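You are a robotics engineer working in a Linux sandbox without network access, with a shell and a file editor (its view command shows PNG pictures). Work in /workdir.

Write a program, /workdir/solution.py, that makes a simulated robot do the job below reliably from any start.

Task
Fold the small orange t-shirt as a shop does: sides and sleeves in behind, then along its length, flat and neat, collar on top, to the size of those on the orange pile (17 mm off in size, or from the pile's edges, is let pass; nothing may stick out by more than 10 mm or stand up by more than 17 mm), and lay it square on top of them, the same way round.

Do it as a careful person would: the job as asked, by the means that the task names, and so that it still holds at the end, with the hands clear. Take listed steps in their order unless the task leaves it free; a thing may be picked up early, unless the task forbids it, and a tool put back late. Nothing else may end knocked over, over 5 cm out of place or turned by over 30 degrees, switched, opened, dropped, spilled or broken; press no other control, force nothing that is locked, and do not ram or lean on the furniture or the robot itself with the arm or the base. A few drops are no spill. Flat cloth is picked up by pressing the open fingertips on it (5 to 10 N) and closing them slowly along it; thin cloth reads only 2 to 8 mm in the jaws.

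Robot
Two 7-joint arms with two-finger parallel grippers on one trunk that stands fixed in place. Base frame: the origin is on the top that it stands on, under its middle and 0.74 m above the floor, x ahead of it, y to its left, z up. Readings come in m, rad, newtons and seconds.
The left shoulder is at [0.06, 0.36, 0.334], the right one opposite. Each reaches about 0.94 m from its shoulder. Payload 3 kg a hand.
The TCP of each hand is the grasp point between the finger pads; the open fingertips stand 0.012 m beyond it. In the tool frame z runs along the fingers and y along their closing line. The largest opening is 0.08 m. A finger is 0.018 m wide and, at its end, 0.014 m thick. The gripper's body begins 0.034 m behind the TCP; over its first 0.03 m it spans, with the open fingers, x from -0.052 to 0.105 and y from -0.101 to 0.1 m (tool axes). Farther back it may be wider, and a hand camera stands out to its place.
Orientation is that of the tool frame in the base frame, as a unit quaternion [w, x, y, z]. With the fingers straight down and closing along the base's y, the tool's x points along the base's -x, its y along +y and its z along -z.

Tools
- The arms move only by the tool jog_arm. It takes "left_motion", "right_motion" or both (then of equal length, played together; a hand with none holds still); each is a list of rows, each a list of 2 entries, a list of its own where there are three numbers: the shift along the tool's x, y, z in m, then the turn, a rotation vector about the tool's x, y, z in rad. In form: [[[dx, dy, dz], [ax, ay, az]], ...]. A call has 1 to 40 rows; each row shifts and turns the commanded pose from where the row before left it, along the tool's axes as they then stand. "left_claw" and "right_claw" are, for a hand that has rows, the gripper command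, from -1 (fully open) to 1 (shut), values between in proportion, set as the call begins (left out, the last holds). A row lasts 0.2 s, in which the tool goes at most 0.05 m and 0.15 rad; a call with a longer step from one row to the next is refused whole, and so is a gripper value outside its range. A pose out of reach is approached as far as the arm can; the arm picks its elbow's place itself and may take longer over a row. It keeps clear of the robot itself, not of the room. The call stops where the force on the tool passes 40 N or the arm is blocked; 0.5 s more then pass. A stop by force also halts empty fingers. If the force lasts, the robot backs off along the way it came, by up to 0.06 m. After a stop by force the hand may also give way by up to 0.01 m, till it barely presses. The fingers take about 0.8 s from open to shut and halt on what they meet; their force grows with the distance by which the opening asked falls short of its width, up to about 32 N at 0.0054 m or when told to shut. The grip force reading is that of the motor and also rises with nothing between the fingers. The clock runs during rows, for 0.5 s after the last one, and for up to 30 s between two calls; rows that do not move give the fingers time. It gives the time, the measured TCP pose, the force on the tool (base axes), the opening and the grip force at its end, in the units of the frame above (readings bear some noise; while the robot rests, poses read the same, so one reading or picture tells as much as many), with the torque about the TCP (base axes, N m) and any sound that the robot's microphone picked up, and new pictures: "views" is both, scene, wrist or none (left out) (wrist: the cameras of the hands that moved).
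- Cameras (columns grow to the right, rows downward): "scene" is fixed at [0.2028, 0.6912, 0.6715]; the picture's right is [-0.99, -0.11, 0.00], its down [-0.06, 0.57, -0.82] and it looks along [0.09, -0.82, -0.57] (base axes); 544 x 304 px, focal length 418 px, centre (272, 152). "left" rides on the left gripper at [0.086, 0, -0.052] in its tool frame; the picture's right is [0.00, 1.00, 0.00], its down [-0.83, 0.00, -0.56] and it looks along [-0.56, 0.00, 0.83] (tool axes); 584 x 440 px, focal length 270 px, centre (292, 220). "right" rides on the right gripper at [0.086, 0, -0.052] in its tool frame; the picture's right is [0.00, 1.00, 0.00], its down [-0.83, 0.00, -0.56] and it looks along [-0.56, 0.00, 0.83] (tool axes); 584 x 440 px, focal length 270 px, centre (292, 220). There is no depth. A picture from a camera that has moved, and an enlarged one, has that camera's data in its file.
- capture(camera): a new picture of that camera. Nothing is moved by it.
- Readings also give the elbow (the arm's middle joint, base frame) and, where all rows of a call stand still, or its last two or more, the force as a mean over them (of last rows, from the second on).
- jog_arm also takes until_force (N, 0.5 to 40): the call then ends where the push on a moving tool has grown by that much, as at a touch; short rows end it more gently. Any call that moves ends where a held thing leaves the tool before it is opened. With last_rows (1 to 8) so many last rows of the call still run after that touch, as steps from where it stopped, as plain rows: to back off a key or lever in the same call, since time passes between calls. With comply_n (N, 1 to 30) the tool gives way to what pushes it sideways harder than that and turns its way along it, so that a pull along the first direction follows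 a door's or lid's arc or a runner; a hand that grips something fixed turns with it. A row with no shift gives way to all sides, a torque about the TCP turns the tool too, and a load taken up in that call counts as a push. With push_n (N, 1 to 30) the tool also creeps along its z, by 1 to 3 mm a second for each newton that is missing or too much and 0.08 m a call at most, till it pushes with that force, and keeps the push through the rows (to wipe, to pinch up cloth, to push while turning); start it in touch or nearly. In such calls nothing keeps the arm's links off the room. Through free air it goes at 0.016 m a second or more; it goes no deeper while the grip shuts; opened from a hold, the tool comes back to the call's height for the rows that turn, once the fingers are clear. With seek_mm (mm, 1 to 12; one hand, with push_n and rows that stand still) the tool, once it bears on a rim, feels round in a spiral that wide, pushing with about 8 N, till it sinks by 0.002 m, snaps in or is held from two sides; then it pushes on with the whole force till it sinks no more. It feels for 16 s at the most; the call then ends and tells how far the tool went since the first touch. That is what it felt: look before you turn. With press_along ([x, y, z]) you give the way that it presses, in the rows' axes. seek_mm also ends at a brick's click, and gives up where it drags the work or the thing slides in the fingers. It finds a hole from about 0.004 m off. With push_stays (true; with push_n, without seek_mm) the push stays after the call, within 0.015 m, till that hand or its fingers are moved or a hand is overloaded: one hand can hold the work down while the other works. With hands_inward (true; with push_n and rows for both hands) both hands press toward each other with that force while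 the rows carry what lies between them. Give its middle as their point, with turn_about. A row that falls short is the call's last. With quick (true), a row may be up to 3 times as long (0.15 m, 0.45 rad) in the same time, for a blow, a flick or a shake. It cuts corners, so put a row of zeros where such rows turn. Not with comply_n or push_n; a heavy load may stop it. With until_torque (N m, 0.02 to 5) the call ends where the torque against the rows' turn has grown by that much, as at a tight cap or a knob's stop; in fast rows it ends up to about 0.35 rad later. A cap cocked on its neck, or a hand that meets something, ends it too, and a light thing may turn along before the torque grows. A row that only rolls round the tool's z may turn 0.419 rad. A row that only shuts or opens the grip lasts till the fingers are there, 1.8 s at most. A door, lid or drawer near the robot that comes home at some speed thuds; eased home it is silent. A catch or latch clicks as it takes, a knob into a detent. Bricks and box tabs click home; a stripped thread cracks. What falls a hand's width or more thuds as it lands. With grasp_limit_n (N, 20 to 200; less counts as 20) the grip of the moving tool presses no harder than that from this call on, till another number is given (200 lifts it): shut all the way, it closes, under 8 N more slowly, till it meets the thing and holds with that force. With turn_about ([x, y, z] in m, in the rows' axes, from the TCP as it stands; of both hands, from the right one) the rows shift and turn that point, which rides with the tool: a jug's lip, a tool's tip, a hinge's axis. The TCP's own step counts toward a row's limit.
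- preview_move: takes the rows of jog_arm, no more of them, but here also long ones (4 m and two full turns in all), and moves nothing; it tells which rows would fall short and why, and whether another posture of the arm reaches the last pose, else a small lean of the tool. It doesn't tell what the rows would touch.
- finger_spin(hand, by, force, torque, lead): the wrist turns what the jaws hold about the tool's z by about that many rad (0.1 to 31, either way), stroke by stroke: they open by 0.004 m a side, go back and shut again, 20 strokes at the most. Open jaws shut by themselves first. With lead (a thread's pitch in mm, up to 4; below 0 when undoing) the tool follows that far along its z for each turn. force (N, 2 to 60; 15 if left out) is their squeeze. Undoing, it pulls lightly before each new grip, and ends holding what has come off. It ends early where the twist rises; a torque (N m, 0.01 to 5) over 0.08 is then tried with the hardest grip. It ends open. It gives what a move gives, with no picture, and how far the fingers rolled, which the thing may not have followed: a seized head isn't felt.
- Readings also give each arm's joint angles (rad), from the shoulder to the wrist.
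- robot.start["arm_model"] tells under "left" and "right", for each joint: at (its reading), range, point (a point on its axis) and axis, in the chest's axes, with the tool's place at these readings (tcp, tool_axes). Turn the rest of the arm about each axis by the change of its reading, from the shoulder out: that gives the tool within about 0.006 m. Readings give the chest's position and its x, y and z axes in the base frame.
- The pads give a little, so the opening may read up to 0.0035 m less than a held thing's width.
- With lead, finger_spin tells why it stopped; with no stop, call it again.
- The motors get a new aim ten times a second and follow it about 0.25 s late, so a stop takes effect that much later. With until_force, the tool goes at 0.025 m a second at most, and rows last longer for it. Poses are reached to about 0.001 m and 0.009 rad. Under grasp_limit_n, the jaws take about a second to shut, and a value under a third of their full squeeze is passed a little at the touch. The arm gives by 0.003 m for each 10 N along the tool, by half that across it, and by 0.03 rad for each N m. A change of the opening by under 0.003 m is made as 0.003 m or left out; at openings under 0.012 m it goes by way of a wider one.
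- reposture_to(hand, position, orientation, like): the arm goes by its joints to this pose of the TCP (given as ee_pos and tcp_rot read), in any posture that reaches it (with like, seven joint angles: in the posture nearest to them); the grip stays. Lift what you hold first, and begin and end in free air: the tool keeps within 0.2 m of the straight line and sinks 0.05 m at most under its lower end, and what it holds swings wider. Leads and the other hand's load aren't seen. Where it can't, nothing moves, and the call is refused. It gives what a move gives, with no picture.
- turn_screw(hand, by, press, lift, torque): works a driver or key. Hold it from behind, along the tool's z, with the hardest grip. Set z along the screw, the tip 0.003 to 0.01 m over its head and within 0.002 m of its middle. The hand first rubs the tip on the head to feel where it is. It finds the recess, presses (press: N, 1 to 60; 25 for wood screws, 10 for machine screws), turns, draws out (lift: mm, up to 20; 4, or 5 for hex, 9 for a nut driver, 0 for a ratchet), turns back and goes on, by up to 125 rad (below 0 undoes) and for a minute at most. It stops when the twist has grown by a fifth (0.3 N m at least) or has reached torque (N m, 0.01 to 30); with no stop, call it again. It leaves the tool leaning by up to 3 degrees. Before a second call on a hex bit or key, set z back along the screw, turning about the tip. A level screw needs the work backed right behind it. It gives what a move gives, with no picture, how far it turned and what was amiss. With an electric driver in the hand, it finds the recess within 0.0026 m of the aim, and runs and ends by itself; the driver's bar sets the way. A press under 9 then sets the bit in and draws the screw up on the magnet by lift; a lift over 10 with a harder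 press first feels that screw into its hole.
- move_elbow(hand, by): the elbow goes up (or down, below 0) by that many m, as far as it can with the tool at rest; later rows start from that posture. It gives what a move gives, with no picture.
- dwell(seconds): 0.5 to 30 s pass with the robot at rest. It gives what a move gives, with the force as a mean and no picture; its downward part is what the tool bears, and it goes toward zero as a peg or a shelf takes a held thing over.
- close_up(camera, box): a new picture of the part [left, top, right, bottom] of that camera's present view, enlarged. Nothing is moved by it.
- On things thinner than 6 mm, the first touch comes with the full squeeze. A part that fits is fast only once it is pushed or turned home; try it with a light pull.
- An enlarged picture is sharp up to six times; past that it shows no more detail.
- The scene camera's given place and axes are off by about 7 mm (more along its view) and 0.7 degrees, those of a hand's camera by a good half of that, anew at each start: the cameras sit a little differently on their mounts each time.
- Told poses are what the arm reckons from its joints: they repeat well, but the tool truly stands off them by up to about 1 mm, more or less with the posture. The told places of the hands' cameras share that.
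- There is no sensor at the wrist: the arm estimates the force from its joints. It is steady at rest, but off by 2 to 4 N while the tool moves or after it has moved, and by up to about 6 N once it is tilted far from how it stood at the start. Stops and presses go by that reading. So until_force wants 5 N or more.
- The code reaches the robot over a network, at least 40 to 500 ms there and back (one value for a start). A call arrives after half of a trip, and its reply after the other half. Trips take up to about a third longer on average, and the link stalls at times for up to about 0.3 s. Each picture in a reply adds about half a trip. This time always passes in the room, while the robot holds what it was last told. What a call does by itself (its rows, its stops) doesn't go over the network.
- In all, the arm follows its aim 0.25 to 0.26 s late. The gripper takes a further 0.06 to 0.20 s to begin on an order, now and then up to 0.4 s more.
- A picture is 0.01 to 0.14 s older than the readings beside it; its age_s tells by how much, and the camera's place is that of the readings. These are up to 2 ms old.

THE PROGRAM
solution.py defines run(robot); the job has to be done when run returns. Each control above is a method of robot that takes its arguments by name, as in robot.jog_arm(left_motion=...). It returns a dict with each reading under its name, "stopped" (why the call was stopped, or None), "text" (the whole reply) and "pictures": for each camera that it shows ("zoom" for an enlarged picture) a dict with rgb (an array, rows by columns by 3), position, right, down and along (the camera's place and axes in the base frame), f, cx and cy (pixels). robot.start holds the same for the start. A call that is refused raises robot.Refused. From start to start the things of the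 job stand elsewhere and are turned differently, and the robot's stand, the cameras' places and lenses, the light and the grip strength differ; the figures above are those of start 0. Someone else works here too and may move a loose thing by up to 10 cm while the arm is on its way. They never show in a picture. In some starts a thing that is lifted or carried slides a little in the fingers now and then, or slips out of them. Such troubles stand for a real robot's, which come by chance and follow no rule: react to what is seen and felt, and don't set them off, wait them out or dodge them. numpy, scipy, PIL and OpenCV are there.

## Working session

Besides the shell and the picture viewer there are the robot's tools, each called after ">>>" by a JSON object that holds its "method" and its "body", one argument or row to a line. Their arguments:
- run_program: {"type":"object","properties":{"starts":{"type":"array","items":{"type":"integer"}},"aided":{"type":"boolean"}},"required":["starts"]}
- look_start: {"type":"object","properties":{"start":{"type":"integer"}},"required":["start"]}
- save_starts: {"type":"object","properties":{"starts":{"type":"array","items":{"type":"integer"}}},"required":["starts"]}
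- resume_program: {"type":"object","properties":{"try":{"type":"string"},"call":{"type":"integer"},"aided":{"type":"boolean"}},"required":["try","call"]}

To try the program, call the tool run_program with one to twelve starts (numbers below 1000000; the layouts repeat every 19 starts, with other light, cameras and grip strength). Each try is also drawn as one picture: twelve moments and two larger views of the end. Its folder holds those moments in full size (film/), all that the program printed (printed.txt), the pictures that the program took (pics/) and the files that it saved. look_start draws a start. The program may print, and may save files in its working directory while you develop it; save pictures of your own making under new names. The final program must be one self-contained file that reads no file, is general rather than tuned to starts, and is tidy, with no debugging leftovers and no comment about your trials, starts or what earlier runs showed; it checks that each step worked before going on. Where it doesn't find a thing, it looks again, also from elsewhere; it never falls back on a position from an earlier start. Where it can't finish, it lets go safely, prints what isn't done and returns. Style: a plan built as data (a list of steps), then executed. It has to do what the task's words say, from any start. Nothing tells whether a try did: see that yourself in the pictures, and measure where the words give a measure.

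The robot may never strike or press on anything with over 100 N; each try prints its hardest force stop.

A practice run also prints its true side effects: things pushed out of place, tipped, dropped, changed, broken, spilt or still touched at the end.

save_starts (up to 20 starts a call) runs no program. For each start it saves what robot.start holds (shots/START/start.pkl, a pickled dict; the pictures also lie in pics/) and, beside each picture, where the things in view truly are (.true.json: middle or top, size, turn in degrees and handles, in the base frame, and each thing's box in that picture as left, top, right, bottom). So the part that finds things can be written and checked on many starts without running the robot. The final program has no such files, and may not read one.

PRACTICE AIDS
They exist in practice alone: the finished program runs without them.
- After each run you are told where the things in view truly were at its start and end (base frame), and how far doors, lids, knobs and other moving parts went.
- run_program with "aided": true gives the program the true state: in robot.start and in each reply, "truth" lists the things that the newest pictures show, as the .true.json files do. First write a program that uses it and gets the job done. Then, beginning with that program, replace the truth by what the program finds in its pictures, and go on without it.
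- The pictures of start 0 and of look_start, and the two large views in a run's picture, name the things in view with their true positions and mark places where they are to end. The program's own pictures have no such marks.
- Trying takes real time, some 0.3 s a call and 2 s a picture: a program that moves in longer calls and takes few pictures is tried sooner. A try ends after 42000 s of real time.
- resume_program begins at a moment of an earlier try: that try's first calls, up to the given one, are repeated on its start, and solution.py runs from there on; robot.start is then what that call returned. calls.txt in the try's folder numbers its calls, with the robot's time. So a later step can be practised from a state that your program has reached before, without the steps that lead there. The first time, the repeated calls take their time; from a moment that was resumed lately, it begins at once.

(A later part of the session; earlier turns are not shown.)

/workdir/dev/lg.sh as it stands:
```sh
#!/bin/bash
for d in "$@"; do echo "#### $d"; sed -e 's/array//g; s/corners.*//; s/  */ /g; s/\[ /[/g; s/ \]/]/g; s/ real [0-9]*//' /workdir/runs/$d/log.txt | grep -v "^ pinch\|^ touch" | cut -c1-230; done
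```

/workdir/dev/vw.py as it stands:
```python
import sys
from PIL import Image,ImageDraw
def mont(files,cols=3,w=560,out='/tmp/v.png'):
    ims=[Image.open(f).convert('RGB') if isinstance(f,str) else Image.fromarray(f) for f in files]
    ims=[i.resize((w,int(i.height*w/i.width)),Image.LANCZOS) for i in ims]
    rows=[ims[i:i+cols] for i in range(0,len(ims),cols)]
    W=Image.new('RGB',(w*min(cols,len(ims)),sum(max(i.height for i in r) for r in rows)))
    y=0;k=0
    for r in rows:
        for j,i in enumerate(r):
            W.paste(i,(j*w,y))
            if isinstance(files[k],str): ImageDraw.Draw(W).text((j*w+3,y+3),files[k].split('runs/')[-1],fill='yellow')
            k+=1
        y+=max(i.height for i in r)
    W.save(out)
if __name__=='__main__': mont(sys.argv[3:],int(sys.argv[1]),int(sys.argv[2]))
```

```bash
cd /workdir; dev/lg.sh 045_start1 045_start18 045_start4 | grep -v "^ pic"| cut -c1-200
```

```text
#### 045_start1
STEP survey call 0 t=0
STEP bring_into_reach call 5 t=8
STEP pick_up call 7 t=10
STEP make_room call 18 t=27 ('r', 0.002)
STEP draw_out call 28 t=50 ('r', 0.002)
STEP take_hem_corner call 30 t=58 ('r', 0.002)
STEP lay_doubled call 38 t=68 ('l', 0.0025) ('r', 0.002)
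 note 42 jog_arm ['right hand out of reach, approached as far as the arm can: row 5 (row 5: joint 1, 2 at its end (1 is at the shoulder); short by 0.029 m and 0.0 rad)']
STEP take_other_sleeve call 45 t=85 ('l', 0.0022)
PRINT Could not take the other sleeve: the left hand does not hold the hem's corner.
STEP pick_up call 56 t=103
STEP make_room call 67 t=120 ('r', 0.0022)
STEP draw_out call 70 t=125 ('r', 0.0022)
STEP take_hem_corner call 72 t=133 ('r', 0.0022)
PRINT Could not take the corner of its hem: the right hand does not hold a sleeve's end.
PRINT While letting go: jog_arm was refused: -1.0025 is not a number from -1 to 1
PRINT While letting go: jog_arm was refused: -1.0025 is not a number from -1 to 1
PRINT While letting go: jog_arm was refused: -1.0025 is not a number from -1 to 1
STEP pick_up call 74 t=135 ('r', 0.0022)
 note 75 jog_arm ['right hand out of reach, approached as far as the arm can: row 5 (row 5: the arm would meet the other arm; short by 0.022 m and 0.07 rad)']
 note 76 jog_arm ['right hand out of reach, approached as far as the arm can: row 1 (row 1: the arm would meet the other arm; short by 0.044 m and 0.14 rad)']
PRINT Could not pick it up by a sleeve: the right hand did not get to its place.
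PRINT While letting go: jog_arm was refused: -1.0025 is not a number from -1 to 1
PRINT While letting go: jog_arm was refused: -1.0025 is not a number from -1 to 1
PRINT While letting go: jog_arm was refused: -1.0025 is not a number from -1 to 1
STEP bring_into_reach call 76 t=138 ('r', 0.0022)
 note 77 jog_arm ['right hand out of reach, approached as far as the arm can: row 1 (row 1: the arm would meet the other arm; short by 0.037 m and 0.105 rad)']
 note 78 jog_arm ['right hand out of reach, approached as far as the arm can: row 1 (row 1: the arm would meet the other arm; short by 0.045 m and 0.14 rad)']
PRINT Could not bring the shirt within reach: the right hand did not get to its place.
PRINT While letting go: jog_arm was refused: -1.0025 is not a number from -1 to 1
PRINT While letting go: jog_arm was refused: -1.0025 is not a number from -1 to 1
PRINT While letting go: jog_arm was refused: -1.0025 is not a number from -1 to 1
STEP bring_into_reach call 78 t=140 ('r', 0.0022)
 note 79 jog_arm ['right hand out of reach, approached as far as the arm can: row 1 (row 1: the arm would meet the other arm; short by 0.037 m and 0.105 rad)']
 note 80 jog_arm ['right hand out of reach, approached as far as the arm can: row 1 (row 1: the arm would meet the other arm; short by 0.045 m and 0.14 rad)']
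PRINT Could not bring the shirt within reach: the right hand did not get to its place.
PRINT While letting go: jog_arm was refused: -1.0025 is not a number from -1 to 1
PRINT While letting go: jog_arm was refused: -1.0025 is not a number from -1 to 1
PRINT While letting go: jog_arm was refused: -1.0025 is not a number from -1 to 1
STEP bring_into_reach call 80 t=142 ('r', 0.0022)
 note 81 jog_arm ['right hand out of reach, approached as far as the arm can: row 1 (row 1: the arm would meet the other arm; short by 0.037 m and 0.105 rad)']
 note 82 jog_arm ['right hand out of reach, approached as far as the arm can: row 1 (row 1: the arm would meet the other arm; short by 0.045 m and 0.14 rad)']
PRINT Could not bring the shirt within reach: the right hand did not get to its place.
PRINT While letting go: jog_arm was refused: -1.0025 is not a number from -1 to 1
PRINT While letting go: jog_arm was refused: -1.0025 is not a number from -1 to 1
PRINT While letting go: jog_arm was refused: -1.0025 is not a number from -1 to 1
STEP bring_into_reach call 82 t=144 ('r', 0.0022)
 note 83 jog_arm ['right hand out of reach, approached as far as the arm can: row 1 (row 1: the arm would meet the other arm; short by 0.037 m and 0.105 rad)']
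 note 84 jog_arm ['right hand out of reach, approached as far as the arm can: row 1 (row 1: the arm would meet the other arm; short by 0.045 m and 0.14 rad)']
PRINT Could not bring the shirt within reach: the right hand did not get to its place.
PRINT While letting go: jog_arm was refused: -1.0025 is not a number from -1 to 1
PRINT While letting go: jog_arm was refused: -1.0025 is not a number from -1 to 1
PRINT While letting go: jog_arm was refused: -1.0025 is not a number from -1 to 1
STEP bring_into_reach call 84 t=146 ('r', 0.0022)
 note 85 jog_arm ['right hand out of reach, approached as far as the arm can: row 1 (row 1: the arm would meet the other arm; short by 0.037 m and 0.105 rad)']
 note 86 jog_arm ['right hand out of reach, approached as far as the arm can: row 1 (row 1: the arm would meet the other arm; short by 0.045 m and 0.14 rad)']
PRINT Could not bring the shirt within reach: the right hand did not get to its place.
PRINT While letting go: jog_arm was refused: -1.0025 is not a number from -1 to 1
PRINT While letting go: jog_arm was refused: -1.0025 is not a number from -1 to 1
PRINT While letting go: jog_arm was refused: -1.0025 is not a number from -1 to 1
STEP bring_into_reach call 86 t=148 ('r', 0.0022)
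 note 87 jog_arm ['right hand out of reach, approached as far as the arm can: row 1 (row 1: the arm would meet the other arm; short by 0.037 m and 0.105 rad)']
 note 88 jog_arm ['right hand out of reach, approached as far as the arm can: row 1 (row 1: the arm would meet the other arm; short by 0.045 m and 0.14 rad)']
PRINT Could not bring the shirt within reach: the right hand did not get to its place.
PRINT While letting go: jog_arm was refused: -1.0025 is not a number from -1 to 1
PRINT While letting go: jog_arm was refused: -1.0025 is not a number from -1 to 1
PRINT While letting go: jog_arm was refused: -1.0025 is not a number from -1 to 1
PRINT While letting go: jog_arm was refused: -1.0025 is not a number from -1 to 1
PRINT While letting go: jog_arm was refused: -1.0025 is not a number from -1 to 1
PRINT While letting go: jog_arm was refused: -1.0025 is not a number from -1 to 1
PRINT Not done: bring the shirt within reach; pick it up by a sleeve; slide the pile out of the way; draw the shirt out; take the corner of its hem; lay it down doubled; take the other sleeve; lay it 
END
#### 045_start18
STEP survey call 0 t=0
STEP bring_into_reach call 5 t=8
STEP pick_up call 12 t=21
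PRINT Could not pick it up by a sleeve: no cloth in the right hand.
PRINT While letting go: jog_arm was refused: -1.0025 is not a number from -1 to 1
PRINT While letting go: jog_arm was refused: -1.0025 is not a number from -1 to 1
PRINT While letting go: jog_arm was refused: -1.0025 is not a number from -1 to 1
STEP bring_into_reach call 22 t=36
STEP pick_up call 29 t=50
STEP make_room call 40 t=69 ('r', 0.0021)
STEP draw_out call 50 t=93 ('r', 0.0021)
STEP take_hem_corner call 52 t=102 ('r', 0.0021)
PRINT Could not take the corner of its hem: the right hand does not hold a sleeve's end.
PRINT While letting go: jog_arm was refused: -1.0025 is not a number from -1 to 1
PRINT While letting go: jog_arm was refused: -1.0025 is not a number from -1 to 1
PRINT While letting go: jog_arm was refused: -1.0025 is not a number from -1 to 1
STEP pick_up call 56 t=106 ('r', 0.0021)
 note 57 jog_arm ['right hand out of reach, approached as far as the arm can: row 8 (row 8: the arm would meet the other arm; short by 0.008 m and 0.017 rad)', 'stopped in row 8 (left hand): the force
 note 58 jog_arm ['stopped in row 2 (left hand): the force on the tool passed its limit at 47 N (the readings are from after the stop) (hand on the other arm); the commanded pose is now the measured o
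PRINT Could not pick it up by a sleeve: the arm was stopped: stopped in row 2 (left hand): the force on the tool passed its limit at 47 N (the readings are from after the stop) (hand on the other arm)
PRINT While letting go: jog_arm was refused: -1.0025 is not a number from -1 to 1
PRINT While letting go: jog_arm was refused: -1.0025 is not a number from -1 to 1
PRINT While letting go: jog_arm was refused: -1.0025 is not a number from -1 to 1
STEP bring_into_reach call 58 t=113 ('r', 0.0021)
 note 59 jog_arm ['stopped in row 2 (left hand): the force on the tool passed its limit at 47 N (the readings are from after the stop) (hand on the other arm); the commanded pose is now the measured o
STEP pick_up call 61 t=117 ('r', 0.0021)
 note 64 jog_arm ['stopped in row 1 (left hand): the force on the tool passed its limit at 40 N (the readings are from after the stop) (hand on the other arm); the commanded pose is now the measured o
 note 65 jog_arm ['stopped in row 3 (left hand): the force on the tool passed its limit at 60 N (the readings are from after the stop) (hand on the other arm); the commanded pose is now the measured o
PRINT Could not pick it up by a sleeve: the arm was stopped: stopped in row 3 (left hand): the force on the tool passed its limit at 60 N (the readings are from after the stop) (hand on the other arm)
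PRINT While letting go: jog_arm was refused: -1.0025 is not a number from -1 to 1
PRINT While letting go: jog_arm was refused: -1.0025 is not a number from -1 to 1
PRINT While letting go: jog_arm was refused: -1.0025 is not a number from -1 to 1
STEP bring_into_reach call 65 t=126 ('r', 0.0021)
STEP pick_up call 67 t=129 ('r', 0.0021)
 note 70 jog_arm ['right hand out of reach, approached as far as the arm can: row 2 (row 2: the arm would meet the other arm; short by 0.038 m and 0.017 rad)', 'stopped in row 3 (left hand): the force
 note 71 jog_arm ['stopped in row 3 (left hand): the force on the tool passed its limit at 61 N (the readings are from after the stop) (hand on the other arm); the commanded pose is now the measured o
PRINT Could not pick it up by a sleeve: the arm was stopped: stopped in row 3 (left hand): the force on the tool passed its limit at 61 N (the readings are from after the stop) (hand on the other arm)
STEP bring_into_reach call 80 t=153
STEP pick_up call 87 t=166
STEP make_room call 96 t=182 ('r', 0.0023)
STEP draw_out call 96 t=182 ('r', 0.0023)
STEP take_hem_corner call 98 t=191 ('r', 0.0023)
PRINT Could not take the corner of its hem: the right hand does not hold a sleeve's end.
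PRINT While letting go: jog_arm was refused: -1.0025 is not a number from -1 to 1
PRINT While letting go: jog_arm was refused: -1.0025 is not a number from -1 to 1
PRINT While letting go: jog_arm was refused: -1.0025 is not a number from -1 to 1
STEP pick_up call 100 t=192 ('r', 0.0023)
 note 101 jog_arm ['right hand out of reach, approached as far as the arm can: row 6 (row 6: the arm would meet the other arm; short by 0.044 m and 0.122 rad)']
 note 102 jog_arm ['right hand out of reach, approached as far as the arm can: row 1 (row 1: the arm would meet the other arm; short by 0.04 m and 0.122 rad)']
PRINT Could not pick it up by a sleeve: the right hand did not get to its place.
PRINT While letting go: jog_arm was refused: -1.0025 is not a number from -1 to 1
PRINT While letting go: jog_arm was refused: -1.0025 is not a number from -1 to 1
PRINT While letting go: jog_arm was refused: -1.0025 is not a number from -1 to 1
STEP bring_into_reach call 102 t=197 ('r', 0.0023)
 note 103 jog_arm ['right hand out of reach, approached as far as the arm can: row 1 (row 1: the arm would meet the other arm; short by 0.044 m and 0.122 rad)']
 note 104 jog_arm ['right hand out of reach, approached as far as the arm can: row 1 (row 1: the arm would meet the other arm; short by 0.04 m and 0.122 rad)']
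PRINT Could not bring the shirt within reach: the right hand did not get to its place.
PRINT While letting go: jog_arm was refused: -1.0025 is not a number from -1 to 1
PRINT While letting go: jog_arm was refused: -1.0025 is not a number from -1 to 1
PRINT While letting go: jog_arm was refused: -1.0025 is not a number from -1 to 1
STEP bring_into_reach call 104 t=200 ('r', 0.0023)
 note 105 jog_arm ['right hand out of reach, approached as far as the arm can: row 1 (row 1: the arm would meet the other arm; short by 0.044 m and 0.122 rad)']
 note 106 jog_arm ['right hand out of reach, approached as far as the arm can: row 1 (row 1: the arm would meet the other arm; short by 0.04 m and 0.122 rad)']
PRINT Could not bring the shirt within reach: the right hand did not get to its place.
PRINT While letting go: jog_arm was refused: -1.0025 is not a number from -1 to 1
PRINT While letting go: jog_arm was refused: -1.0025 is not a number from -1 to 1
PRINT While letting go: jog_arm was refused: -1.0025 is not a number from -1 to 1
PRINT While letting go: jog_arm was refused: -1.0025 is not a number from -1 to 1
PRINT While letting go: jog_arm was refused: -1.0025 is not a number from -1 to 1
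PRINT While letting go: jog_arm was refused: -1.0025 is not a number from -1 to 1
PRINT Not done: bring the shirt within reach; pick it up by a sleeve; slide the pile out of the way; draw the shirt out; take the corner of its hem; lay it down doubled; take the other sleeve; lay it 
END
#### 045_start4
STEP survey call 0 t=0
STEP bring_into_reach call 5 t=9
STEP pick_up call 7 t=12
STEP make_room call 18 t=31 ('r', 0.0021)
STEP draw_out call 28 t=54 ('r', 0.0021)
STEP take_hem_corner call 30 t=63 ('r', 0.0021)
STEP lay_doubled call 36 t=72 ('l', 0.0034) ('r', 0.0021)
STEP take_other_sleeve call 43 t=89 ('l', 0.0032)
PRINT Could not take the other sleeve: the left hand does not hold the hem's corner.
STEP pick_up call 54 t=109
STEP make_room call 65 t=128 ('r', 0.0021)
STEP draw_out call 65 t=128 ('r', 0.0021)
STEP take_hem_corner call 67 t=136 ('r', 0.0021)
PRINT Could not take the corner of its hem: the right hand does not hold a sleeve's end.
STEP pick_up call 78 t=155
STEP make_room call 87 t=172 ('r', 0.0025)
STEP draw_out call 87 t=172 ('r', 0.0025)
STEP take_hem_corner call 89 t=180 ('r', 0.0025)
STEP lay_doubled call 95 t=193 ('l', 0.0042) ('r', 0.0025)
STEP take_other_sleeve call 102 t=214 ('l', 0.0036)
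STEP lay_flat call 108 t=223 ('l', 0.0036) ('r', 0.0019)
STEP take_fold_line call 113 t=240
 flat [0.549 -0.207 0.] 166.2 [0.013 -0.124] [0.268 -0.243] it lies face up, the fold is off its line, the sleeve is not spread
STEP lay_folded call 122 t=262 ('l', 0.0027) ('r', 0.0038)
STEP check_flat call 127 t=279
 flat [0.522 -0.167 0.] 169.7 [0.009 -0.126] [0.333 -0.23] the fold is crooked
PRINT Laying the shirt anew: the fold is crooked
STEP take_fold_line call 130 t=286
 flat [0.522 -0.166 0.] 169.8 [0.009 -0.126] [0.333 -0.23] the fold is crooked
STEP lay_folded call 138 t=304 ('l', 0.0038) ('r', 0.0038)
STEP check_flat call 143 t=321
 flat [0.537 -0.162 0.] 170.5 [0.021 -0.135] [0.309 -0.218] the fold is crooked, the fold is off its line
PRINT Laying the shirt anew: the fold is crooked, the fold is off its line
STEP take_fold_line call 146 t=328
 flat [0.537 -0.162 0.] 170.5 [0.021 -0.135] [0.307 -0.219] the fold is crooked, the fold is off its line
STEP lay_folded call 154 t=346 ('l', 0.0036) ('r', 0.0036)
STEP check_flat call 159 t=362
 flat [0.526 -0.168 0.] 169.5 [0.02 -0.144] [0.326 -0.212] 
STEP take_free_side call 162 t=369
STEP fold_second_side call 168 t=380 ('l', 0.003) ('r', 0.0025)
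STEP fold_hem_up call 172 t=390
 strip [0.492 -0.28 0.] 178.2 [0.428 0.163]
 note 185 jog_arm ['left hand out of reach, approached as far as the arm can: row 1 (row 1: the arm would meet the other arm; short by 0.025 m and 0.0 rad)']
PRINT Could not fold it along its length: the left hand did not get to its place.
 snap fail open 0.25 top 0.039 
STOPPED
END
```

```bash
cd /workdir && dev/lg.sh 045_start7 045_start9 045_start13 | grep -v "^ pic\|STEP make_room\|STEP draw_out"| cut -c1-200; python3 dev/e16.py 045 | cut -c1-150
```

```text
#### 045_start7
STEP survey call 0 t=0
STEP bring_into_reach call 5 t=10
STEP pick_up call 7 t=14
STEP take_hem_corner call 30 t=71 ('r', 0.0019)
PRINT Could not take the corner of its hem: the right hand does not hold a sleeve's end.
STEP pick_up call 41 t=91
STEP take_hem_corner call 52 t=119 ('r', 0.0018)
STEP lay_doubled call 60 t=131 ('l', 0.0029) ('r', 0.0018)
STEP take_other_sleeve call 67 t=150 ('l', 0.0029)
STEP lay_flat call 73 t=159 ('l', 0.0029) ('r', 0.0021)
STEP take_fold_line call 78 t=177
 flat [0.534 -0.109 0.] 177.1 [-0.002 -0.105] [0.308 -0.247] its length is off, the fold is crooked
STEP lay_folded call 87 t=202 ('l', 0.0029) ('r', 0.0038)
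STEP check_flat call 92 t=218
 flat [0.527 -0.111 0.] 172.5 [0.114 -0.203] [0.314 -0.204] the fold is crooked, the fold is off its line, the hem's corner is tucked in, the sleeve is not spread
PRINT Could not check that it lies flat: the shirt has not opened out.
STEP pick_up call 102 t=236
STEP take_hem_corner call 113 t=263 ('r', 0.0021)
PRINT Could not take the corner of its hem: the right hand does not hold a sleeve's end.
STEP pick_up call 124 t=286
STEP take_hem_corner call 135 t=313 ('r', 0.0013)
PRINT Could not take the corner of its hem: the right hand does not hold a sleeve's end.
STEP pick_up call 146 t=333
STEP take_hem_corner call 157 t=360 ('r', 0.0019)
STEP lay_doubled call 165 t=372 ('l', 0.0026) ('r', 0.0019)
STEP take_other_sleeve call 172 t=391 ('l', 0.0026)
PRINT Could not take the other sleeve: the left hand does not hold the hem's corner.
STEP pick_up call 183 t=410
STEP take_hem_corner call 194 t=437 ('r', 0.0019)
PRINT Could not take the corner of its hem: the right hand does not hold a sleeve's end.
STEP pick_up call 205 t=457
STEP take_hem_corner call 216 t=483 ('r', 0.0019)
PRINT Could not take the corner of its hem: the right hand does not hold a sleeve's end.
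STEP pick_up call 227 t=502
STEP take_hem_corner call 238 t=529 ('r', 0.0021)
PRINT Could not take the corner of its hem: the right hand does not hold a sleeve's end.
STEP pick_up call 249 t=548
STEP take_hem_corner call 260 t=574 ('r', 0.0029)
PRINT Could not take the corner of its hem: the right hand does not hold a sleeve's end.
PRINT Not done: take the corner of its hem; lay it down doubled; take the other sleeve; lay it flat and fold one side in; take it along the line of the first fold; lay it face down with that side fold
END
#### 045_start9
STEP survey call 0 t=0
STEP bring_into_reach call 5 t=8
STEP pick_up call 7 t=11
STEP take_hem_corner call 30 t=61 ('r', 0.0023)
STEP lay_doubled call 38 t=72 ('l', 0.0028) ('r', 0.0023)
STEP take_other_sleeve call 45 t=91 ('l', 0.0023)
 note 48 jog_arm ['right hand out of reach, approached as far as the arm can: row 1 (row 1: the arm would meet the other arm; short by 0.04 m and 0.052 rad)']
 note 49 jog_arm ['right hand out of reach, approached as far as the arm can: row 3 (row 3: the arm would meet the other arm; short by 0.032 m and 0.0 rad)']
PRINT Could not take the other sleeve: the right hand did not get to its place.
STEP pick_up call 58 t=113
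STEP take_hem_corner call 69 t=139 ('r', 0.0023)
STEP lay_doubled call 75 t=148 ('l', 0.0025) ('r', 0.0023)
STEP take_other_sleeve call 82 t=165 ('l', 0.0023)
STEP lay_flat call 88 t=173 ('l', 0.0023) ('r', 0.0023)
STEP take_fold_line call 93 t=194
 flat [0.503 -0.226 0.] 160.6 [0.069 -0.188] [0.136 -0.24] it lies face up, its length is off, the fold is crooked, the fold is off its line, the hem's corner is tucked in, the sleeve is not spread
PRINT Could not take it along the line of the first fold: the shirt has not opened out.
STEP pick_up call 103 t=208
STEP take_hem_corner call 114 t=233 ('r', 0.0023)
STEP lay_doubled call 120 t=242 ('l', 0.0023) ('r', 0.0023)
STEP take_other_sleeve call 127 t=258 ('l', 0.0023)
STEP lay_flat call 133 t=267 ('l', 0.0023) ('r', 0.0025)
STEP take_fold_line call 138 t=288
 flat [0.517 -0.189 0.] 171.6 [0.002 -0.144] [0.315 -0.229] the fold is crooked
STEP lay_folded call 147 t=305 ('l', 0.0041) ('r', 0.0035)
STEP check_flat call 152 t=321
 flat [0.53 -0.18 0.] 168.5 [0.002 -0.137] [0.313 -0.222] it lies face up, the fold is crooked
PRINT Laying the shirt anew: it lies face up, the fold is crooked
STEP take_fold_line call 155 t=328
 flat [0.531 -0.176 0.] 169.3 [0.004 -0.142] [0.317 -0.225] it lies face up
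STEP lay_folded call 163 t=342 ('l', 0.0037) ('r', 0.0037)
STEP check_flat call 168 t=358
 flat [0.528 -0.166 0.] 170.9 [0.004 -0.143] [0.323 -0.221] it lies face up, the fold is crooked
PRINT Laying the shirt anew: it lies face up, the fold is crooked
STEP take_fold_line call 171 t=365
 flat [0.528 -0.168 0.] 170.6 [0.004 -0.141] [0.323 -0.221] it lies face up, the fold is crooked
STEP lay_folded call 179 t=383 ('l', 0.0041) ('r', 0.0039)
STEP check_flat call 184 t=399
 flat [0.535 -0.178 0.] 168.7 [0.002 -0.141] [0.313 -0.212] it lies face up, the fold is crooked
PRINT Laying the shirt anew: it lies face up, the fold is crooked
STEP take_fold_line call 187 t=406
 flat [0.534 -0.184 0.] 168.4 [0.002 -0.138] [0.313 -0.206] it lies face up, the fold is crooked
STEP lay_folded call 195 t=424 ('l', 0.0046) ('r', 0.0046)
STEP check_flat call 200 t=445
 flat [0.525 -0.167 0.] 169.3 [0.007 -0.135] [0.295 -0.194] it lies face up, the sleeve is not spread
PRINT Laying the shirt anew: it lies face up, the sleeve is not spread
STEP take_fold_line call 203 t=452
 flat [0.527 -0.166 0.] 169.6 [0.009 -0.137] [0.299 -0.194] it lies face up, the sleeve is not spread
STEP lay_folded call 211 t=470 ('l', 0.0037) ('r', 0.0039)
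STEP check_flat call 216 t=486
 flat [0.515 -0.163 0.] 170.7 [-0.002 -0.133] [0.299 -0.196] it lies face up, the fold is crooked, the sleeve is not spread
PRINT Laying the shirt anew: it lies face up, the fold is crooked, the sleeve is not spread
STEP take_fold_line call 219 t=493
 flat [0.515 -0.165 0.] 170.4 [-0.002 -0.132] [0.3 -0.195] it lies face up, the fold is crooked, the sleeve is not spread
STEP lay_folded call 227 t=510 ('l', 0.0039) ('r', 0.0046)
STEP check_flat call 232 t=527
 flat [0.523 -0.168 0.] 170.3 [0.019 -0.15] [0.321 -0.178] the sleeve is not spread
PRINT Laying the shirt anew: the sleeve is not spread
STEP take_fold_line call 235 t=534
 flat [0.525 -0.168 0.] 170.3 [0.02 -0.15] [0.323 -0.179] the sleeve is not spread
STEP lay_folded call 243 t=548 ('l', 0.0039) ('r', 0.0041)
STEP check_flat call 248 t=564
 flat [0.519 -0.186 0.] 164.8 [-0. -0.125] [0.311 -0.174] it lies face up, the fold is crooked, the fold is off its line, the sleeve is not spread
PRINT Laying the shirt anew: it lies face up, the fold is crooked, the fold is off its line, the sleeve is not spread
PRINT Not done: check that it lies flat; take the other side; fold the other side in; fold it along its length; turn the folded shirt; bring the pile within reach; take the folded shirt by its fold; l
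END
#### 045_start13
STEP survey call 0 t=0
STEP bring_into_reach call 5 t=7
STEP pick_up call 7 t=10
STEP take_hem_corner call 30 t=59 ('r', 0.0021)
STEP lay_doubled call 38 t=70 ('l', 0.0018) ('r', 0.0021)
STEP take_other_sleeve call 45 t=86 ('l', 0.0018)
PRINT Could not take the other sleeve: the left hand does not hold the hem's corner.
PRINT While letting go: jog_arm was refused: -1.0025 is not a number from -1 to 1
PRINT While letting go: jog_arm was refused: -1.0025 is not a number from -1 to 1
PRINT While letting go: jog_arm was refused: -1.0025 is not a number from -1 to 1
STEP pick_up call 47 t=88 ('l', 0.0018)
 note 52 jog_arm ['right hand out of reach, approached as far as the arm can: row 2 (row 2: the arm would meet the other arm; short by 0.015 m and 0.035 rad)']
PRINT Could not pick it up by a sleeve: the right hand did not get to its place.
STEP bring_into_reach call 61 t=108
STEP pick_up call 63 t=111
STEP take_hem_corner call 76 t=135 ('r', 0.0039)
STEP lay_doubled call 82 t=143 ('l', 0.0021) ('r', 0.0039)
STEP take_other_sleeve call 89 t=160 ('l', 0.0021)
PRINT Could not take the other sleeve: the left hand does not hold the hem's corner.
STEP pick_up call 100 t=175
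STEP take_hem_corner call 111 t=200 ('r', 0.0026)
PRINT Could not take the corner of its hem: the right hand does not hold a sleeve's end.
STEP pick_up call 122 t=216
STEP take_hem_corner call 133 t=240 ('r', 0.0018)
STEP lay_doubled call 139 t=248 ('l', 0.0023) ('r', 0.0018)
STEP take_other_sleeve call 146 t=263 ('l', 0.0023)
PRINT Could not take the other sleeve: the left hand does not hold the hem's corner.
STEP pick_up call 157 t=279
STEP take_hem_corner call 168 t=304 ('r', 0.0031)
PRINT Could not take the corner of its hem: the right hand does not hold a sleeve's end.
STEP pick_up call 179 t=320
STEP take_hem_corner call 190 t=344 ('r', 0.0026)
STEP lay_doubled call 196 t=352 ('l', 0.0031) ('r', 0.0026)
STEP take_other_sleeve call 203 t=368 ('l', 0.0029)
PRINT Could not take the other sleeve: the left hand does not hold the hem's corner.
PRINT While letting go: jog_arm was refused: -1.0025 is not a number from -1 to 1
PRINT While letting go: jog_arm was refused: -1.0025 is not a number from -1 to 1
PRINT While letting go: jog_arm was refused: -1.0025 is not a number from -1 to 1
STEP pick_up call 205 t=370 ('l', 0.0029)
 note 210 jog_arm ['right hand out of reach, approached as far as the arm can: row 2 (row 2: the arm would meet the other arm; short by 0.006 m and 0.017 rad)']
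PRINT Could not pick it up by a sleeve: the right hand did not get to its place.
STEP bring_into_reach call 219 t=390
STEP pick_up call 221 t=392
STEP take_hem_corner call 234 t=416 ('r', 0.0031)
PRINT Could not take the corner of its hem: the right hand does not hold a sleeve's end.
PRINT While letting go: jog_arm was refused: -1.0025 is not a number from -1 to 1
PRINT While letting go: jog_arm was refused: -1.0025 is not a number from -1 to 1
PRINT While letting go: jog_arm was refused: -1.0025 is not a number from -1 to 1
PRINT While letting go: jog_arm was refused: -1.0025 is not a number from -1 to 1
PRINT While letting go: jog_arm was refused: -1.0025 is not a number from -1 to 1
PRINT While letting go: jog_arm was refused: -1.0025 is not a number from -1 to 1
PRINT Not done: take the corner of its hem; lay it down doubled; take the other sleeve; lay it flat and fold one side in; take it along the line of the first fold; lay it face down with that side fold
END
045_s1/07_hem_corner r cufB 0.018 tip [ 0.45 -0.2 ] hemB 0.072 span 0.363 cuffs [ 0.36 -0.07]@82(0.020)
045_s1/08_other_sleeve l hemB 0.101 tip [ 0.38 -0.01] cufA 0.008 span 0.104 cuffs 
045_s1/12_hem_corner r hemB 0.134 tip [ 0.35 -0.23] cufB 0.015 span 0.263 cuffs 
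045_s13/07_hem_corner r cufB 0.018 tip [ 0.48 -0.22] hemB 0.102 span 0.397 cuffs 
045_s13/08_other_sleeve l hemB 0.122 tip [ 0.31 -0.04] cufA 0.007 span 0.159 cuffs 
045_s13/14_hem_corner r hemB 0.016 tip [ 0.37 -0.11] cufB 0.060 span 0.359 cuffs 
045_s13/15_other_sleeve l cufB 0.062 tip [ 0.38 -0.14] neck 0.057 span 0.120 cuffs 
045_s13/18_hem_corner r neck 0.065 tip [ 0.33 -0.17] hemB 0.083 span 0.292 cuffs 
045_s13/21_hem_corner r hemB 0.094 tip [ 0.41 -0.19] neck 0.045 span 0.351 cuffs 
045_s13/22_other_sleeve l neck 0.083 tip [ 0.31 -0.1 ] cufB 0.006 span 0.163 cuffs 
045_s13/25_hem_corner r cufA 0.056 tip [ 0.32 -0.24] hemB 0.036 span 0.246 cuffs 
045_s13/28_hem_corner r hemA 0.087 tip [ 0.37 -0.17] cufA 0.053 span 0.326 cuffs 
045_s13/29_other_sleeve l cufA 0.063 tip [ 0.35 -0.15] neck 0.113 span 0.156 cuffs 
045_s13/35_hem_corner r cufA 0.006 tip [ 0.36 -0.28] hemA 0.011 span 0.272 cuffs 
045_s18/10_hem_corner r cufA 0.147 tip [ 0.77 -0.2 ] cufB 0.526 span 0.689 cuffs 
045_s18/11_hem_corner r cufA 0.147 tip [ 0.24 -0.22] cufB 0.007 span 0.193 cuffs [ 0.24 -0.22]@35(0.008)
045_s18/19_hem_corner r cufA 0.065 tip [ 0.35 -0.21] hemA 0.007 span 0.285 cuffs 
045_s4/07_hem_corner r cufB 0.017 tip [ 0.47 -0.21] hemB 0.107 span 0.395 cuffs 
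045_s4/08_other_sleeve l hemB 0.119 tip [ 0.34 -0.03] cufA 0.004 span 0.133 cuffs 
045_s4/11_hem_corner r hemA 0.191 tip [ 0.26 -0.27] cufB 0.013 span 0.180 cuffs 
045_s4/14_hem_corner r cufB 0.010 tip [ 0.37 -0.11] hemB 0.024 span 0.358 cuffs 
045_s4/15_other_sleeve l hemB 0.046 tip [ 0.25 -0.14] cufA 0.008 span 0.235 cuffs [ 0.25 -0.14]@151(0.008)
045_s7/07_hem_corner r cufB 0.019 tip [ 0.3  -0.13] cufA 0.008 span 0.271 cuffs 
045_s7/10_hem_corner r cufA 0.022 tip [ 0.43 -0.16] hemA 0.007 span 0.362 cuffs 
045_s7/11_other_sleeve l hemA 0.015 tip [ 0.21 -0.13] cufB 0.018 span 0.274 cuffs 
045_s7/16_hem_corner r cufB 0.022 tip [ 0.34 -0.14] cufA 0.015 span 0.295 cuffs 
045_s7/19_hem_corner r hemB 0.085 tip [ 0.38 -0.26] cufB 0.015 span 0.283 cuffs 
045_s7/22_hem_corner r cufB 0.018 tip [ 0.48 -0.2 ] hemB 0.059 span 0.393 cuffs 
045_s7/23_other_sleeve l hemB 0.073 tip [ 0.31 -0.07] cufA 0.019 span 0.164 cuffs 
045_s7/26_hem_corner r hemB 0.145 tip [ 0.32 -0.16] neck 0.047 span 0.257 cuffs 
045_s7/29_hem_corner r neck 0.088 tip [ 0.38 -0.18] hemB 0.082 span 0.310 cuffs 
045_s7/32_hem_corner r hemB 0.114 tip [ 0.33 -0.15] neck 0.028 span 0.276 cuffs 
045_s7/35_hem_corner r neck 0.042 tip [ 0.36 -0.15] hemA 0.093 span 0.304 cuffs 
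045_s9/07_hem_corner r cufB 0.021 tip [ 0.38 -0.09] hemB 0.028 span 0.376 cuffs 
045_s9/08_other_sleeve l hemB 0.031 tip [ 0.23 -0.13] cufA 0.015 span 0.249 cuffs [ 0.23 -0.13]@150(0.015)
045_s9/11_hem_corner r cufA 0.023 tip [ 0.4  -0.14] cufB 0.036 span 0.368 cuffs 
045_s9/12_other_sleeve l cufB 0.047 tip [ 0.25 -0.08] hemA 0.010 span 0.222 cuffs 
045_s9/16_hem_corner r cufA 0.013 tip [ 0.4  -0.09] hemA 0.003 span 0.400 cuffs 
045_s9/17_other_sleeve l hemA 0.010 tip [ 0.23 -0.14] cufB 0.011 span 0.258 cuffs [ 0.23 -0.14]@148(0.011)
```

```bash
cd /workdir && python3 dev/v2.py 4 480 o 0.33 -0.2 0.24 0.005 runs/045_s*1/07* runs/045_start13/07* runs/045_start4/07* runs/045_start7/22* runs/045_start7/07* runs/045_start7/16* runs/045_start9/11* runs/045_start13/35* runs/045_start4/14* runs/045_start7/10* runs/045_start9/07* runs/045_start9/16*
```

```text
(no output)
```

View /tmp/v.png

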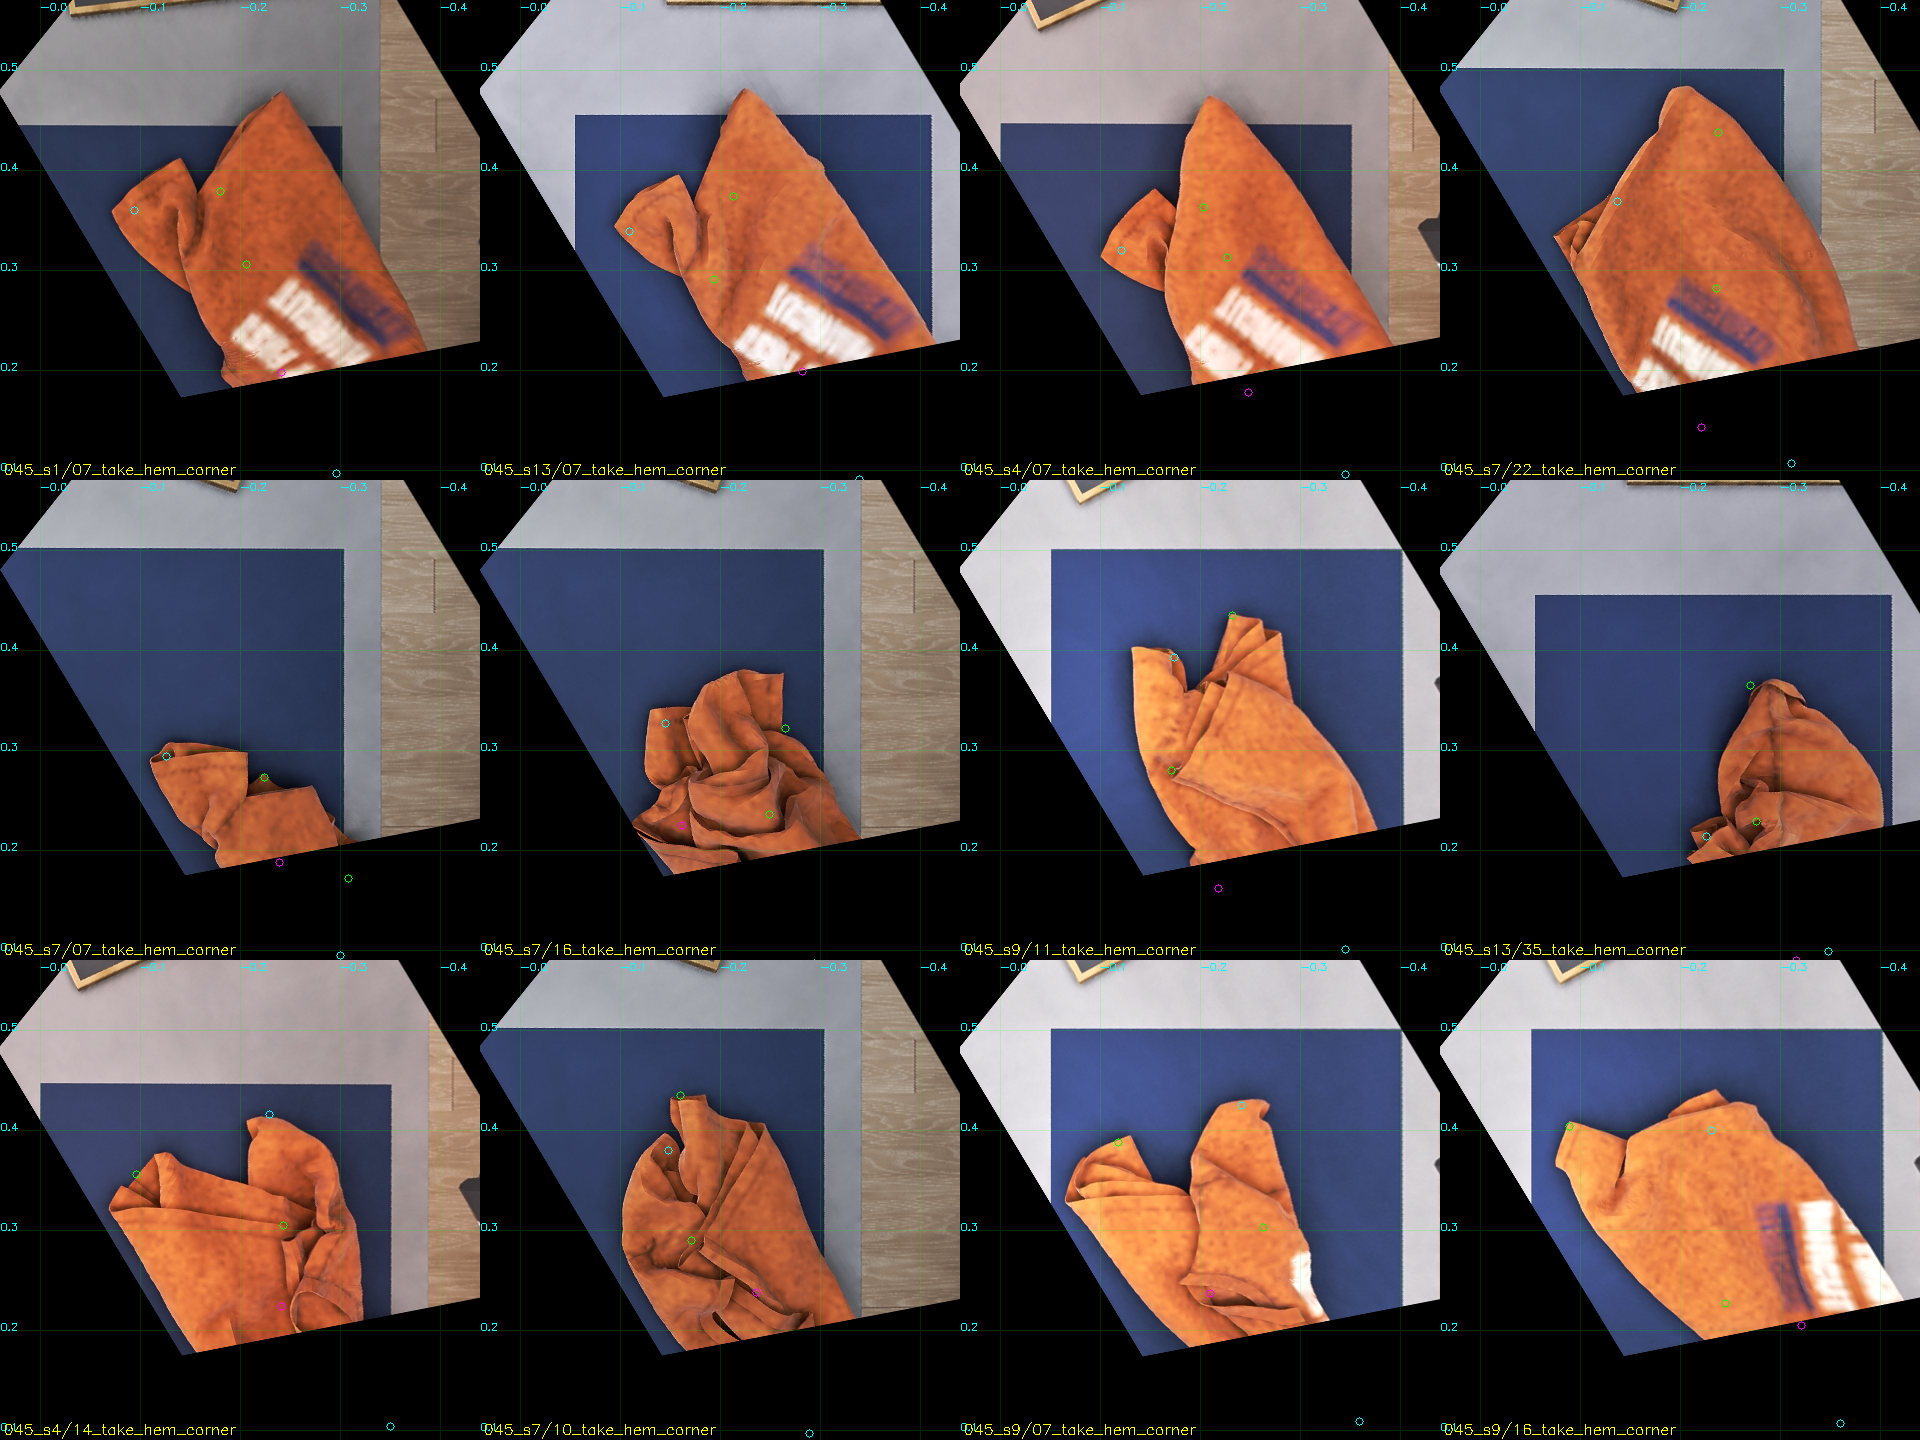

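```bash
cd /workdir && for s in 1 4 7 9 13 18; do echo "## $s"; grep "pic 0[3-7]" runs/045_start$s/log.txt | cut -c1-250; grep "make_room\|draw_out" runs/045_start$s/poses.txt | awk 'NR==1||NR==11||NR==12' | sed 's/.* R \[/R [/' | cut -c1-60; done
```

```text
## 1
   pic 03_pick_up open 0.22 top 0.065 corners [[ 0.234 -0.213  0.003] [ 0.209 -0.156  0.002] [ 0.279 -0.133  0.001] [ 0.096 -0.197  0.002] [ 0.182 -0.113  0.002]]
   pic 04_pick_up open 0.22 top 0.065 corners [[ 0.234 -0.213  0.003] [ 0.209 -0.156  0.002] [ 0.279 -0.133  0.001] [ 0.096 -0.197  0.002] [ 0.182 -0.113  0.002]]
   pic 05_make_room open 0.13 top 0.592 corners [[ 0.149 -0.223  0.233] [ 0.124 -0.273  0.079] [ 0.086 -0.179  0.107] [ 0.12  -0.233  0.581] [ 0.078 -0.279  0.335]]
   pic 06_make_room open 0.13 top 0.592 corners [[ 0.148 -0.221  0.232] [ 0.129 -0.274  0.078] [ 0.081 -0.184  0.107] [ 0.12  -0.233  0.58 ] [ 0.082 -0.283  0.336]]
   pic 07_take_hem_corner open 0.38 top 0.186 corners [[ 0.305 -0.206  0.008] [ 0.378 -0.18   0.002] [ 0.359 -0.095  0.001] [ 0.096 -0.297  0.173] [ 0.198 -0.242  0.002]]
R [ 0.123 -0.237  0.598] [ 1.6  -0.65 -0.37  1.93 -0.23  1.8
R [ 0.509 -0.099  0.56 ] [ 1.52  0.37 -0.61  1.26  0.28  1. 
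R [ 0.1   -0.301  0.19 ] [ 1.34 -0.55 -0.67  2.92 -0.48  0.7
## 4
   pic 03_pick_up open 0.22 top 0.065 corners [[ 0.3   -0.228  0.003] [ 0.281 -0.168  0.002] [ 0.354 -0.153  0.001] [ 0.165 -0.194  0.002] [ 0.26  -0.122  0.002]]
   pic 04_pick_up open 0.22 top 0.065 corners [[ 0.3   -0.228  0.003] [ 0.281 -0.168  0.002] [ 0.354 -0.153  0.001] [ 0.165 -0.194  0.002] [ 0.26  -0.122  0.002]]
   pic 05_make_room open 0.14 top 0.595 corners [[ 0.134 -0.215  0.231] [ 0.127 -0.27   0.079] [ 0.076 -0.177  0.108] [ 0.117 -0.233  0.582] [ 0.078 -0.282  0.336]]
   pic 06_make_room open 0.13 top 0.595 corners [[ 0.132 -0.214  0.231] [ 0.131 -0.271  0.079] [ 0.069 -0.184  0.108] [ 0.117 -0.233  0.582] [ 0.082 -0.287  0.337]]
   pic 07_take_hem_corner open 0.36 top 0.188 corners [[ 0.313 -0.228  0.015] [ 0.362 -0.204  0.001] [ 0.32  -0.122  0.001] [ 0.095 -0.346  0.176] [ 0.177 -0.248  0.002]]
R [ 0.121 -0.238  0.597] [ 1.72 -0.69 -0.43  1.93 -0.28  1.8
R [ 0.509 -0.1    0.562] [ 1.62  0.4  -0.75  1.26  0.36  1.0
R [ 0.101 -0.351  0.191] [ 1.36 -0.61 -0.87  2.89 -0.64  0.8
## 7
   pic 03_pick_up open 0.22 top 0.065 corners [[ 0.347 -0.148  0.003] [ 0.305 -0.103  0.002] [ 0.363 -0.058  0.001] [ 0.211 -0.176  0.002] [ 0.266 -0.069  0.002]]
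   pic 04_pick_up open 0.22 top 0.065 corners [[ 0.347 -0.148  0.003] [ 0.305 -0.103  0.002] [ 0.363 -0.058  0.001] [ 0.211 -0.176  0.002] [ 0.266 -0.069  0.002]]
   pic 05_make_room open 0.12 top 0.591 corners [[ 0.165 -0.277  0.407] [ 0.127 -0.245  0.227] [ 0.12  -0.161  0.177] [ 0.115 -0.23   0.581] [ 0.084 -0.24   0.325]]
   pic 06_make_room open 0.12 top 0.591 corners [[ 0.163 -0.278  0.407] [ 0.125 -0.247  0.227] [ 0.117 -0.163  0.177] [ 0.115 -0.23   0.581] [ 0.083 -0.242  0.325]]
   pic 07_take_hem_corner open 0.22 top 0.184 corners [[ 0.171 -0.308  0.009] [ 0.273 -0.225  0.002] [ 0.293 -0.127  0.001] [ 0.094 -0.301  0.174] [ 0.187 -0.24   0.008]]
R [ 0.122 -0.237  0.597] [ 1.06 -0.59 -0.06  1.94 -0.03  1.7
R [ 0.51  -0.101  0.559] [ 1.08  0.32 -0.04  1.27  0.01  0.9
R [ 0.101 -0.308  0.19 ] [ 0.91 -0.46 -0.19  2.94 -0.13  0.7
## 9
   pic 03_pick_up open 0.22 top 0.065 corners [[ 0.279 -0.236  0.003] [ 0.27  -0.175  0.002] [ 0.344 -0.171  0.001] [ 0.151 -0.183  0.002] [ 0.257 -0.125  0.002]]
   pic 04_pick_up open 0.22 top 0.065 corners [[ 0.279 -0.236  0.003] [ 0.27  -0.175  0.002] [ 0.344 -0.171  0.001] [ 0.151 -0.183  0.002] [ 0.257 -0.125  0.002]]
   pic 05_make_room open 0.15 top 0.595 corners [[ 0.116 -0.276  0.234] [ 0.112 -0.199  0.08 ] [ 0.152 -0.315  0.109] [ 0.13  -0.252  0.584] [ 0.175 -0.208  0.336]]
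   pic 06_make_room open 0.14 top 0.595 corners [[ 0.118 -0.275  0.233] [ 0.115 -0.198  0.08 ] [ 0.156 -0.313  0.109] [ 0.13  -0.252  0.584] [ 0.176 -0.206  0.336]]
   pic 07_take_hem_corner open 0.32 top 0.187 corners [[ 0.303 -0.263  0.005] [ 0.387 -0.119  0.002] [ 0.424 -0.242  0.004] [ 0.108 -0.36   0.176] [ 0.236 -0.211  0.037]]
R [ 0.12  -0.24   0.599] [ 1.22 -0.6  -0.16  1.94 -0.1   1.8
R [ 0.511 -0.102  0.561] [ 1.24  0.32 -0.25  1.26  0.11  0.9
R [ 0.099 -0.348  0.19 ] [ 0.98 -0.48 -0.43  2.92 -0.28  0.7
## 13
   pic 03_pick_up open 0.22 top 0.065 corners [[ 0.305 -0.26   0.003] [ 0.286 -0.2    0.002] [ 0.359 -0.185  0.001] [ 0.17  -0.226  0.002] [ 0.265 -0.153  0.002]]
   pic 04_pick_up open 0.22 top 0.065 corners [[ 0.305 -0.26   0.003] [ 0.286 -0.2    0.002] [ 0.359 -0.185  0.001] [ 0.17  -0.226  0.002] [ 0.265 -0.153  0.002]]
   pic 05_make_room open 0.14 top 0.593 corners [[ 0.101 -0.206  0.236] [ 0.139 -0.27   0.082] [ 0.066 -0.185  0.11 ] [ 0.115 -0.232  0.583] [ 0.089 -0.293  0.335]]
   pic 06_make_room open 0.14 top 0.593 corners [[ 0.104 -0.204  0.237] [ 0.133 -0.274  0.082] [ 0.069 -0.181  0.11 ] [ 0.115 -0.232  0.583] [ 0.083 -0.29   0.335]]
   pic 07_take_hem_corner open 0.35 top 0.186 corners [[ 0.291 -0.194  0.016] [ 0.373 -0.214  0.001] [ 0.339 -0.11   0.001] [ 0.091 -0.339  0.176] [ 0.199 -0.282  0.002]]
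R [ 0.123 -0.241  0.598] [ 1.44 -0.62 -0.3   1.93 -0.17  1.8
R [ 0.51  -0.099  0.56 ] [ 1.4   0.35 -0.45  1.26  0.2   1. 
R [ 0.099 -0.348  0.189] [ 1.14 -0.52 -0.62  2.92 -0.43  0.7
## 18
   pic 03_pick_up open 0.22 top 0.064 corners [[ 0.13  -0.24   0.003] [ 0.11  -0.182  0.002] [ 0.18  -0.163  0.001] [-0.006 -0.214  0.002] [ 0.086 -0.136  0.002]]
   pic 04_pick_up open 0.22 top 0.064 corners [[ 0.13  -0.24   0.003] [ 0.11  -0.182  0.002] [ 0.18  -0.163  0.001] [-0.006 -0.214  0.002] [ 0.086 -0.136  0.002]]
   pic 05_bring_into_reach open 0.22 top 0.058 corners [[ 0.134 -0.238  0.002] [ 0.115 -0.178  0.002] [ 0.19  -0.16   0.001] [-0.    -0.202  0.001] [ 0.095 -0.13   0.002]]
   pic 06_pick_up open 0.22 top 0.058 corners [[ 0.134 -0.238  0.002] [ 0.115 -0.178  0.002] [ 0.19  -0.16   0.001] [-0.    -0.202  0.001] [ 0.095 -0.13   0.002]]
   pic 07_pick_up open 0.22 top 0.058 corners [[ 0.134 -0.238  0.002] [ 0.115 -0.178  0.002] [ 0.19  -0.16   0.001] [-0.    -0.202  0.001] [ 0.095 -0.13   0.002]]
R [ 0.117 -0.24   0.597] [ 1.18 -0.61 -0.13  1.96 -0.08  1.7
R [ 0.509 -0.098  0.56 ] [ 1.14  0.31 -0.11  1.28  0.04  0.9
R [ 0.099 -0.351  0.192] [ 0.91 -0.47 -0.35  2.92 -0.24  0.7
```

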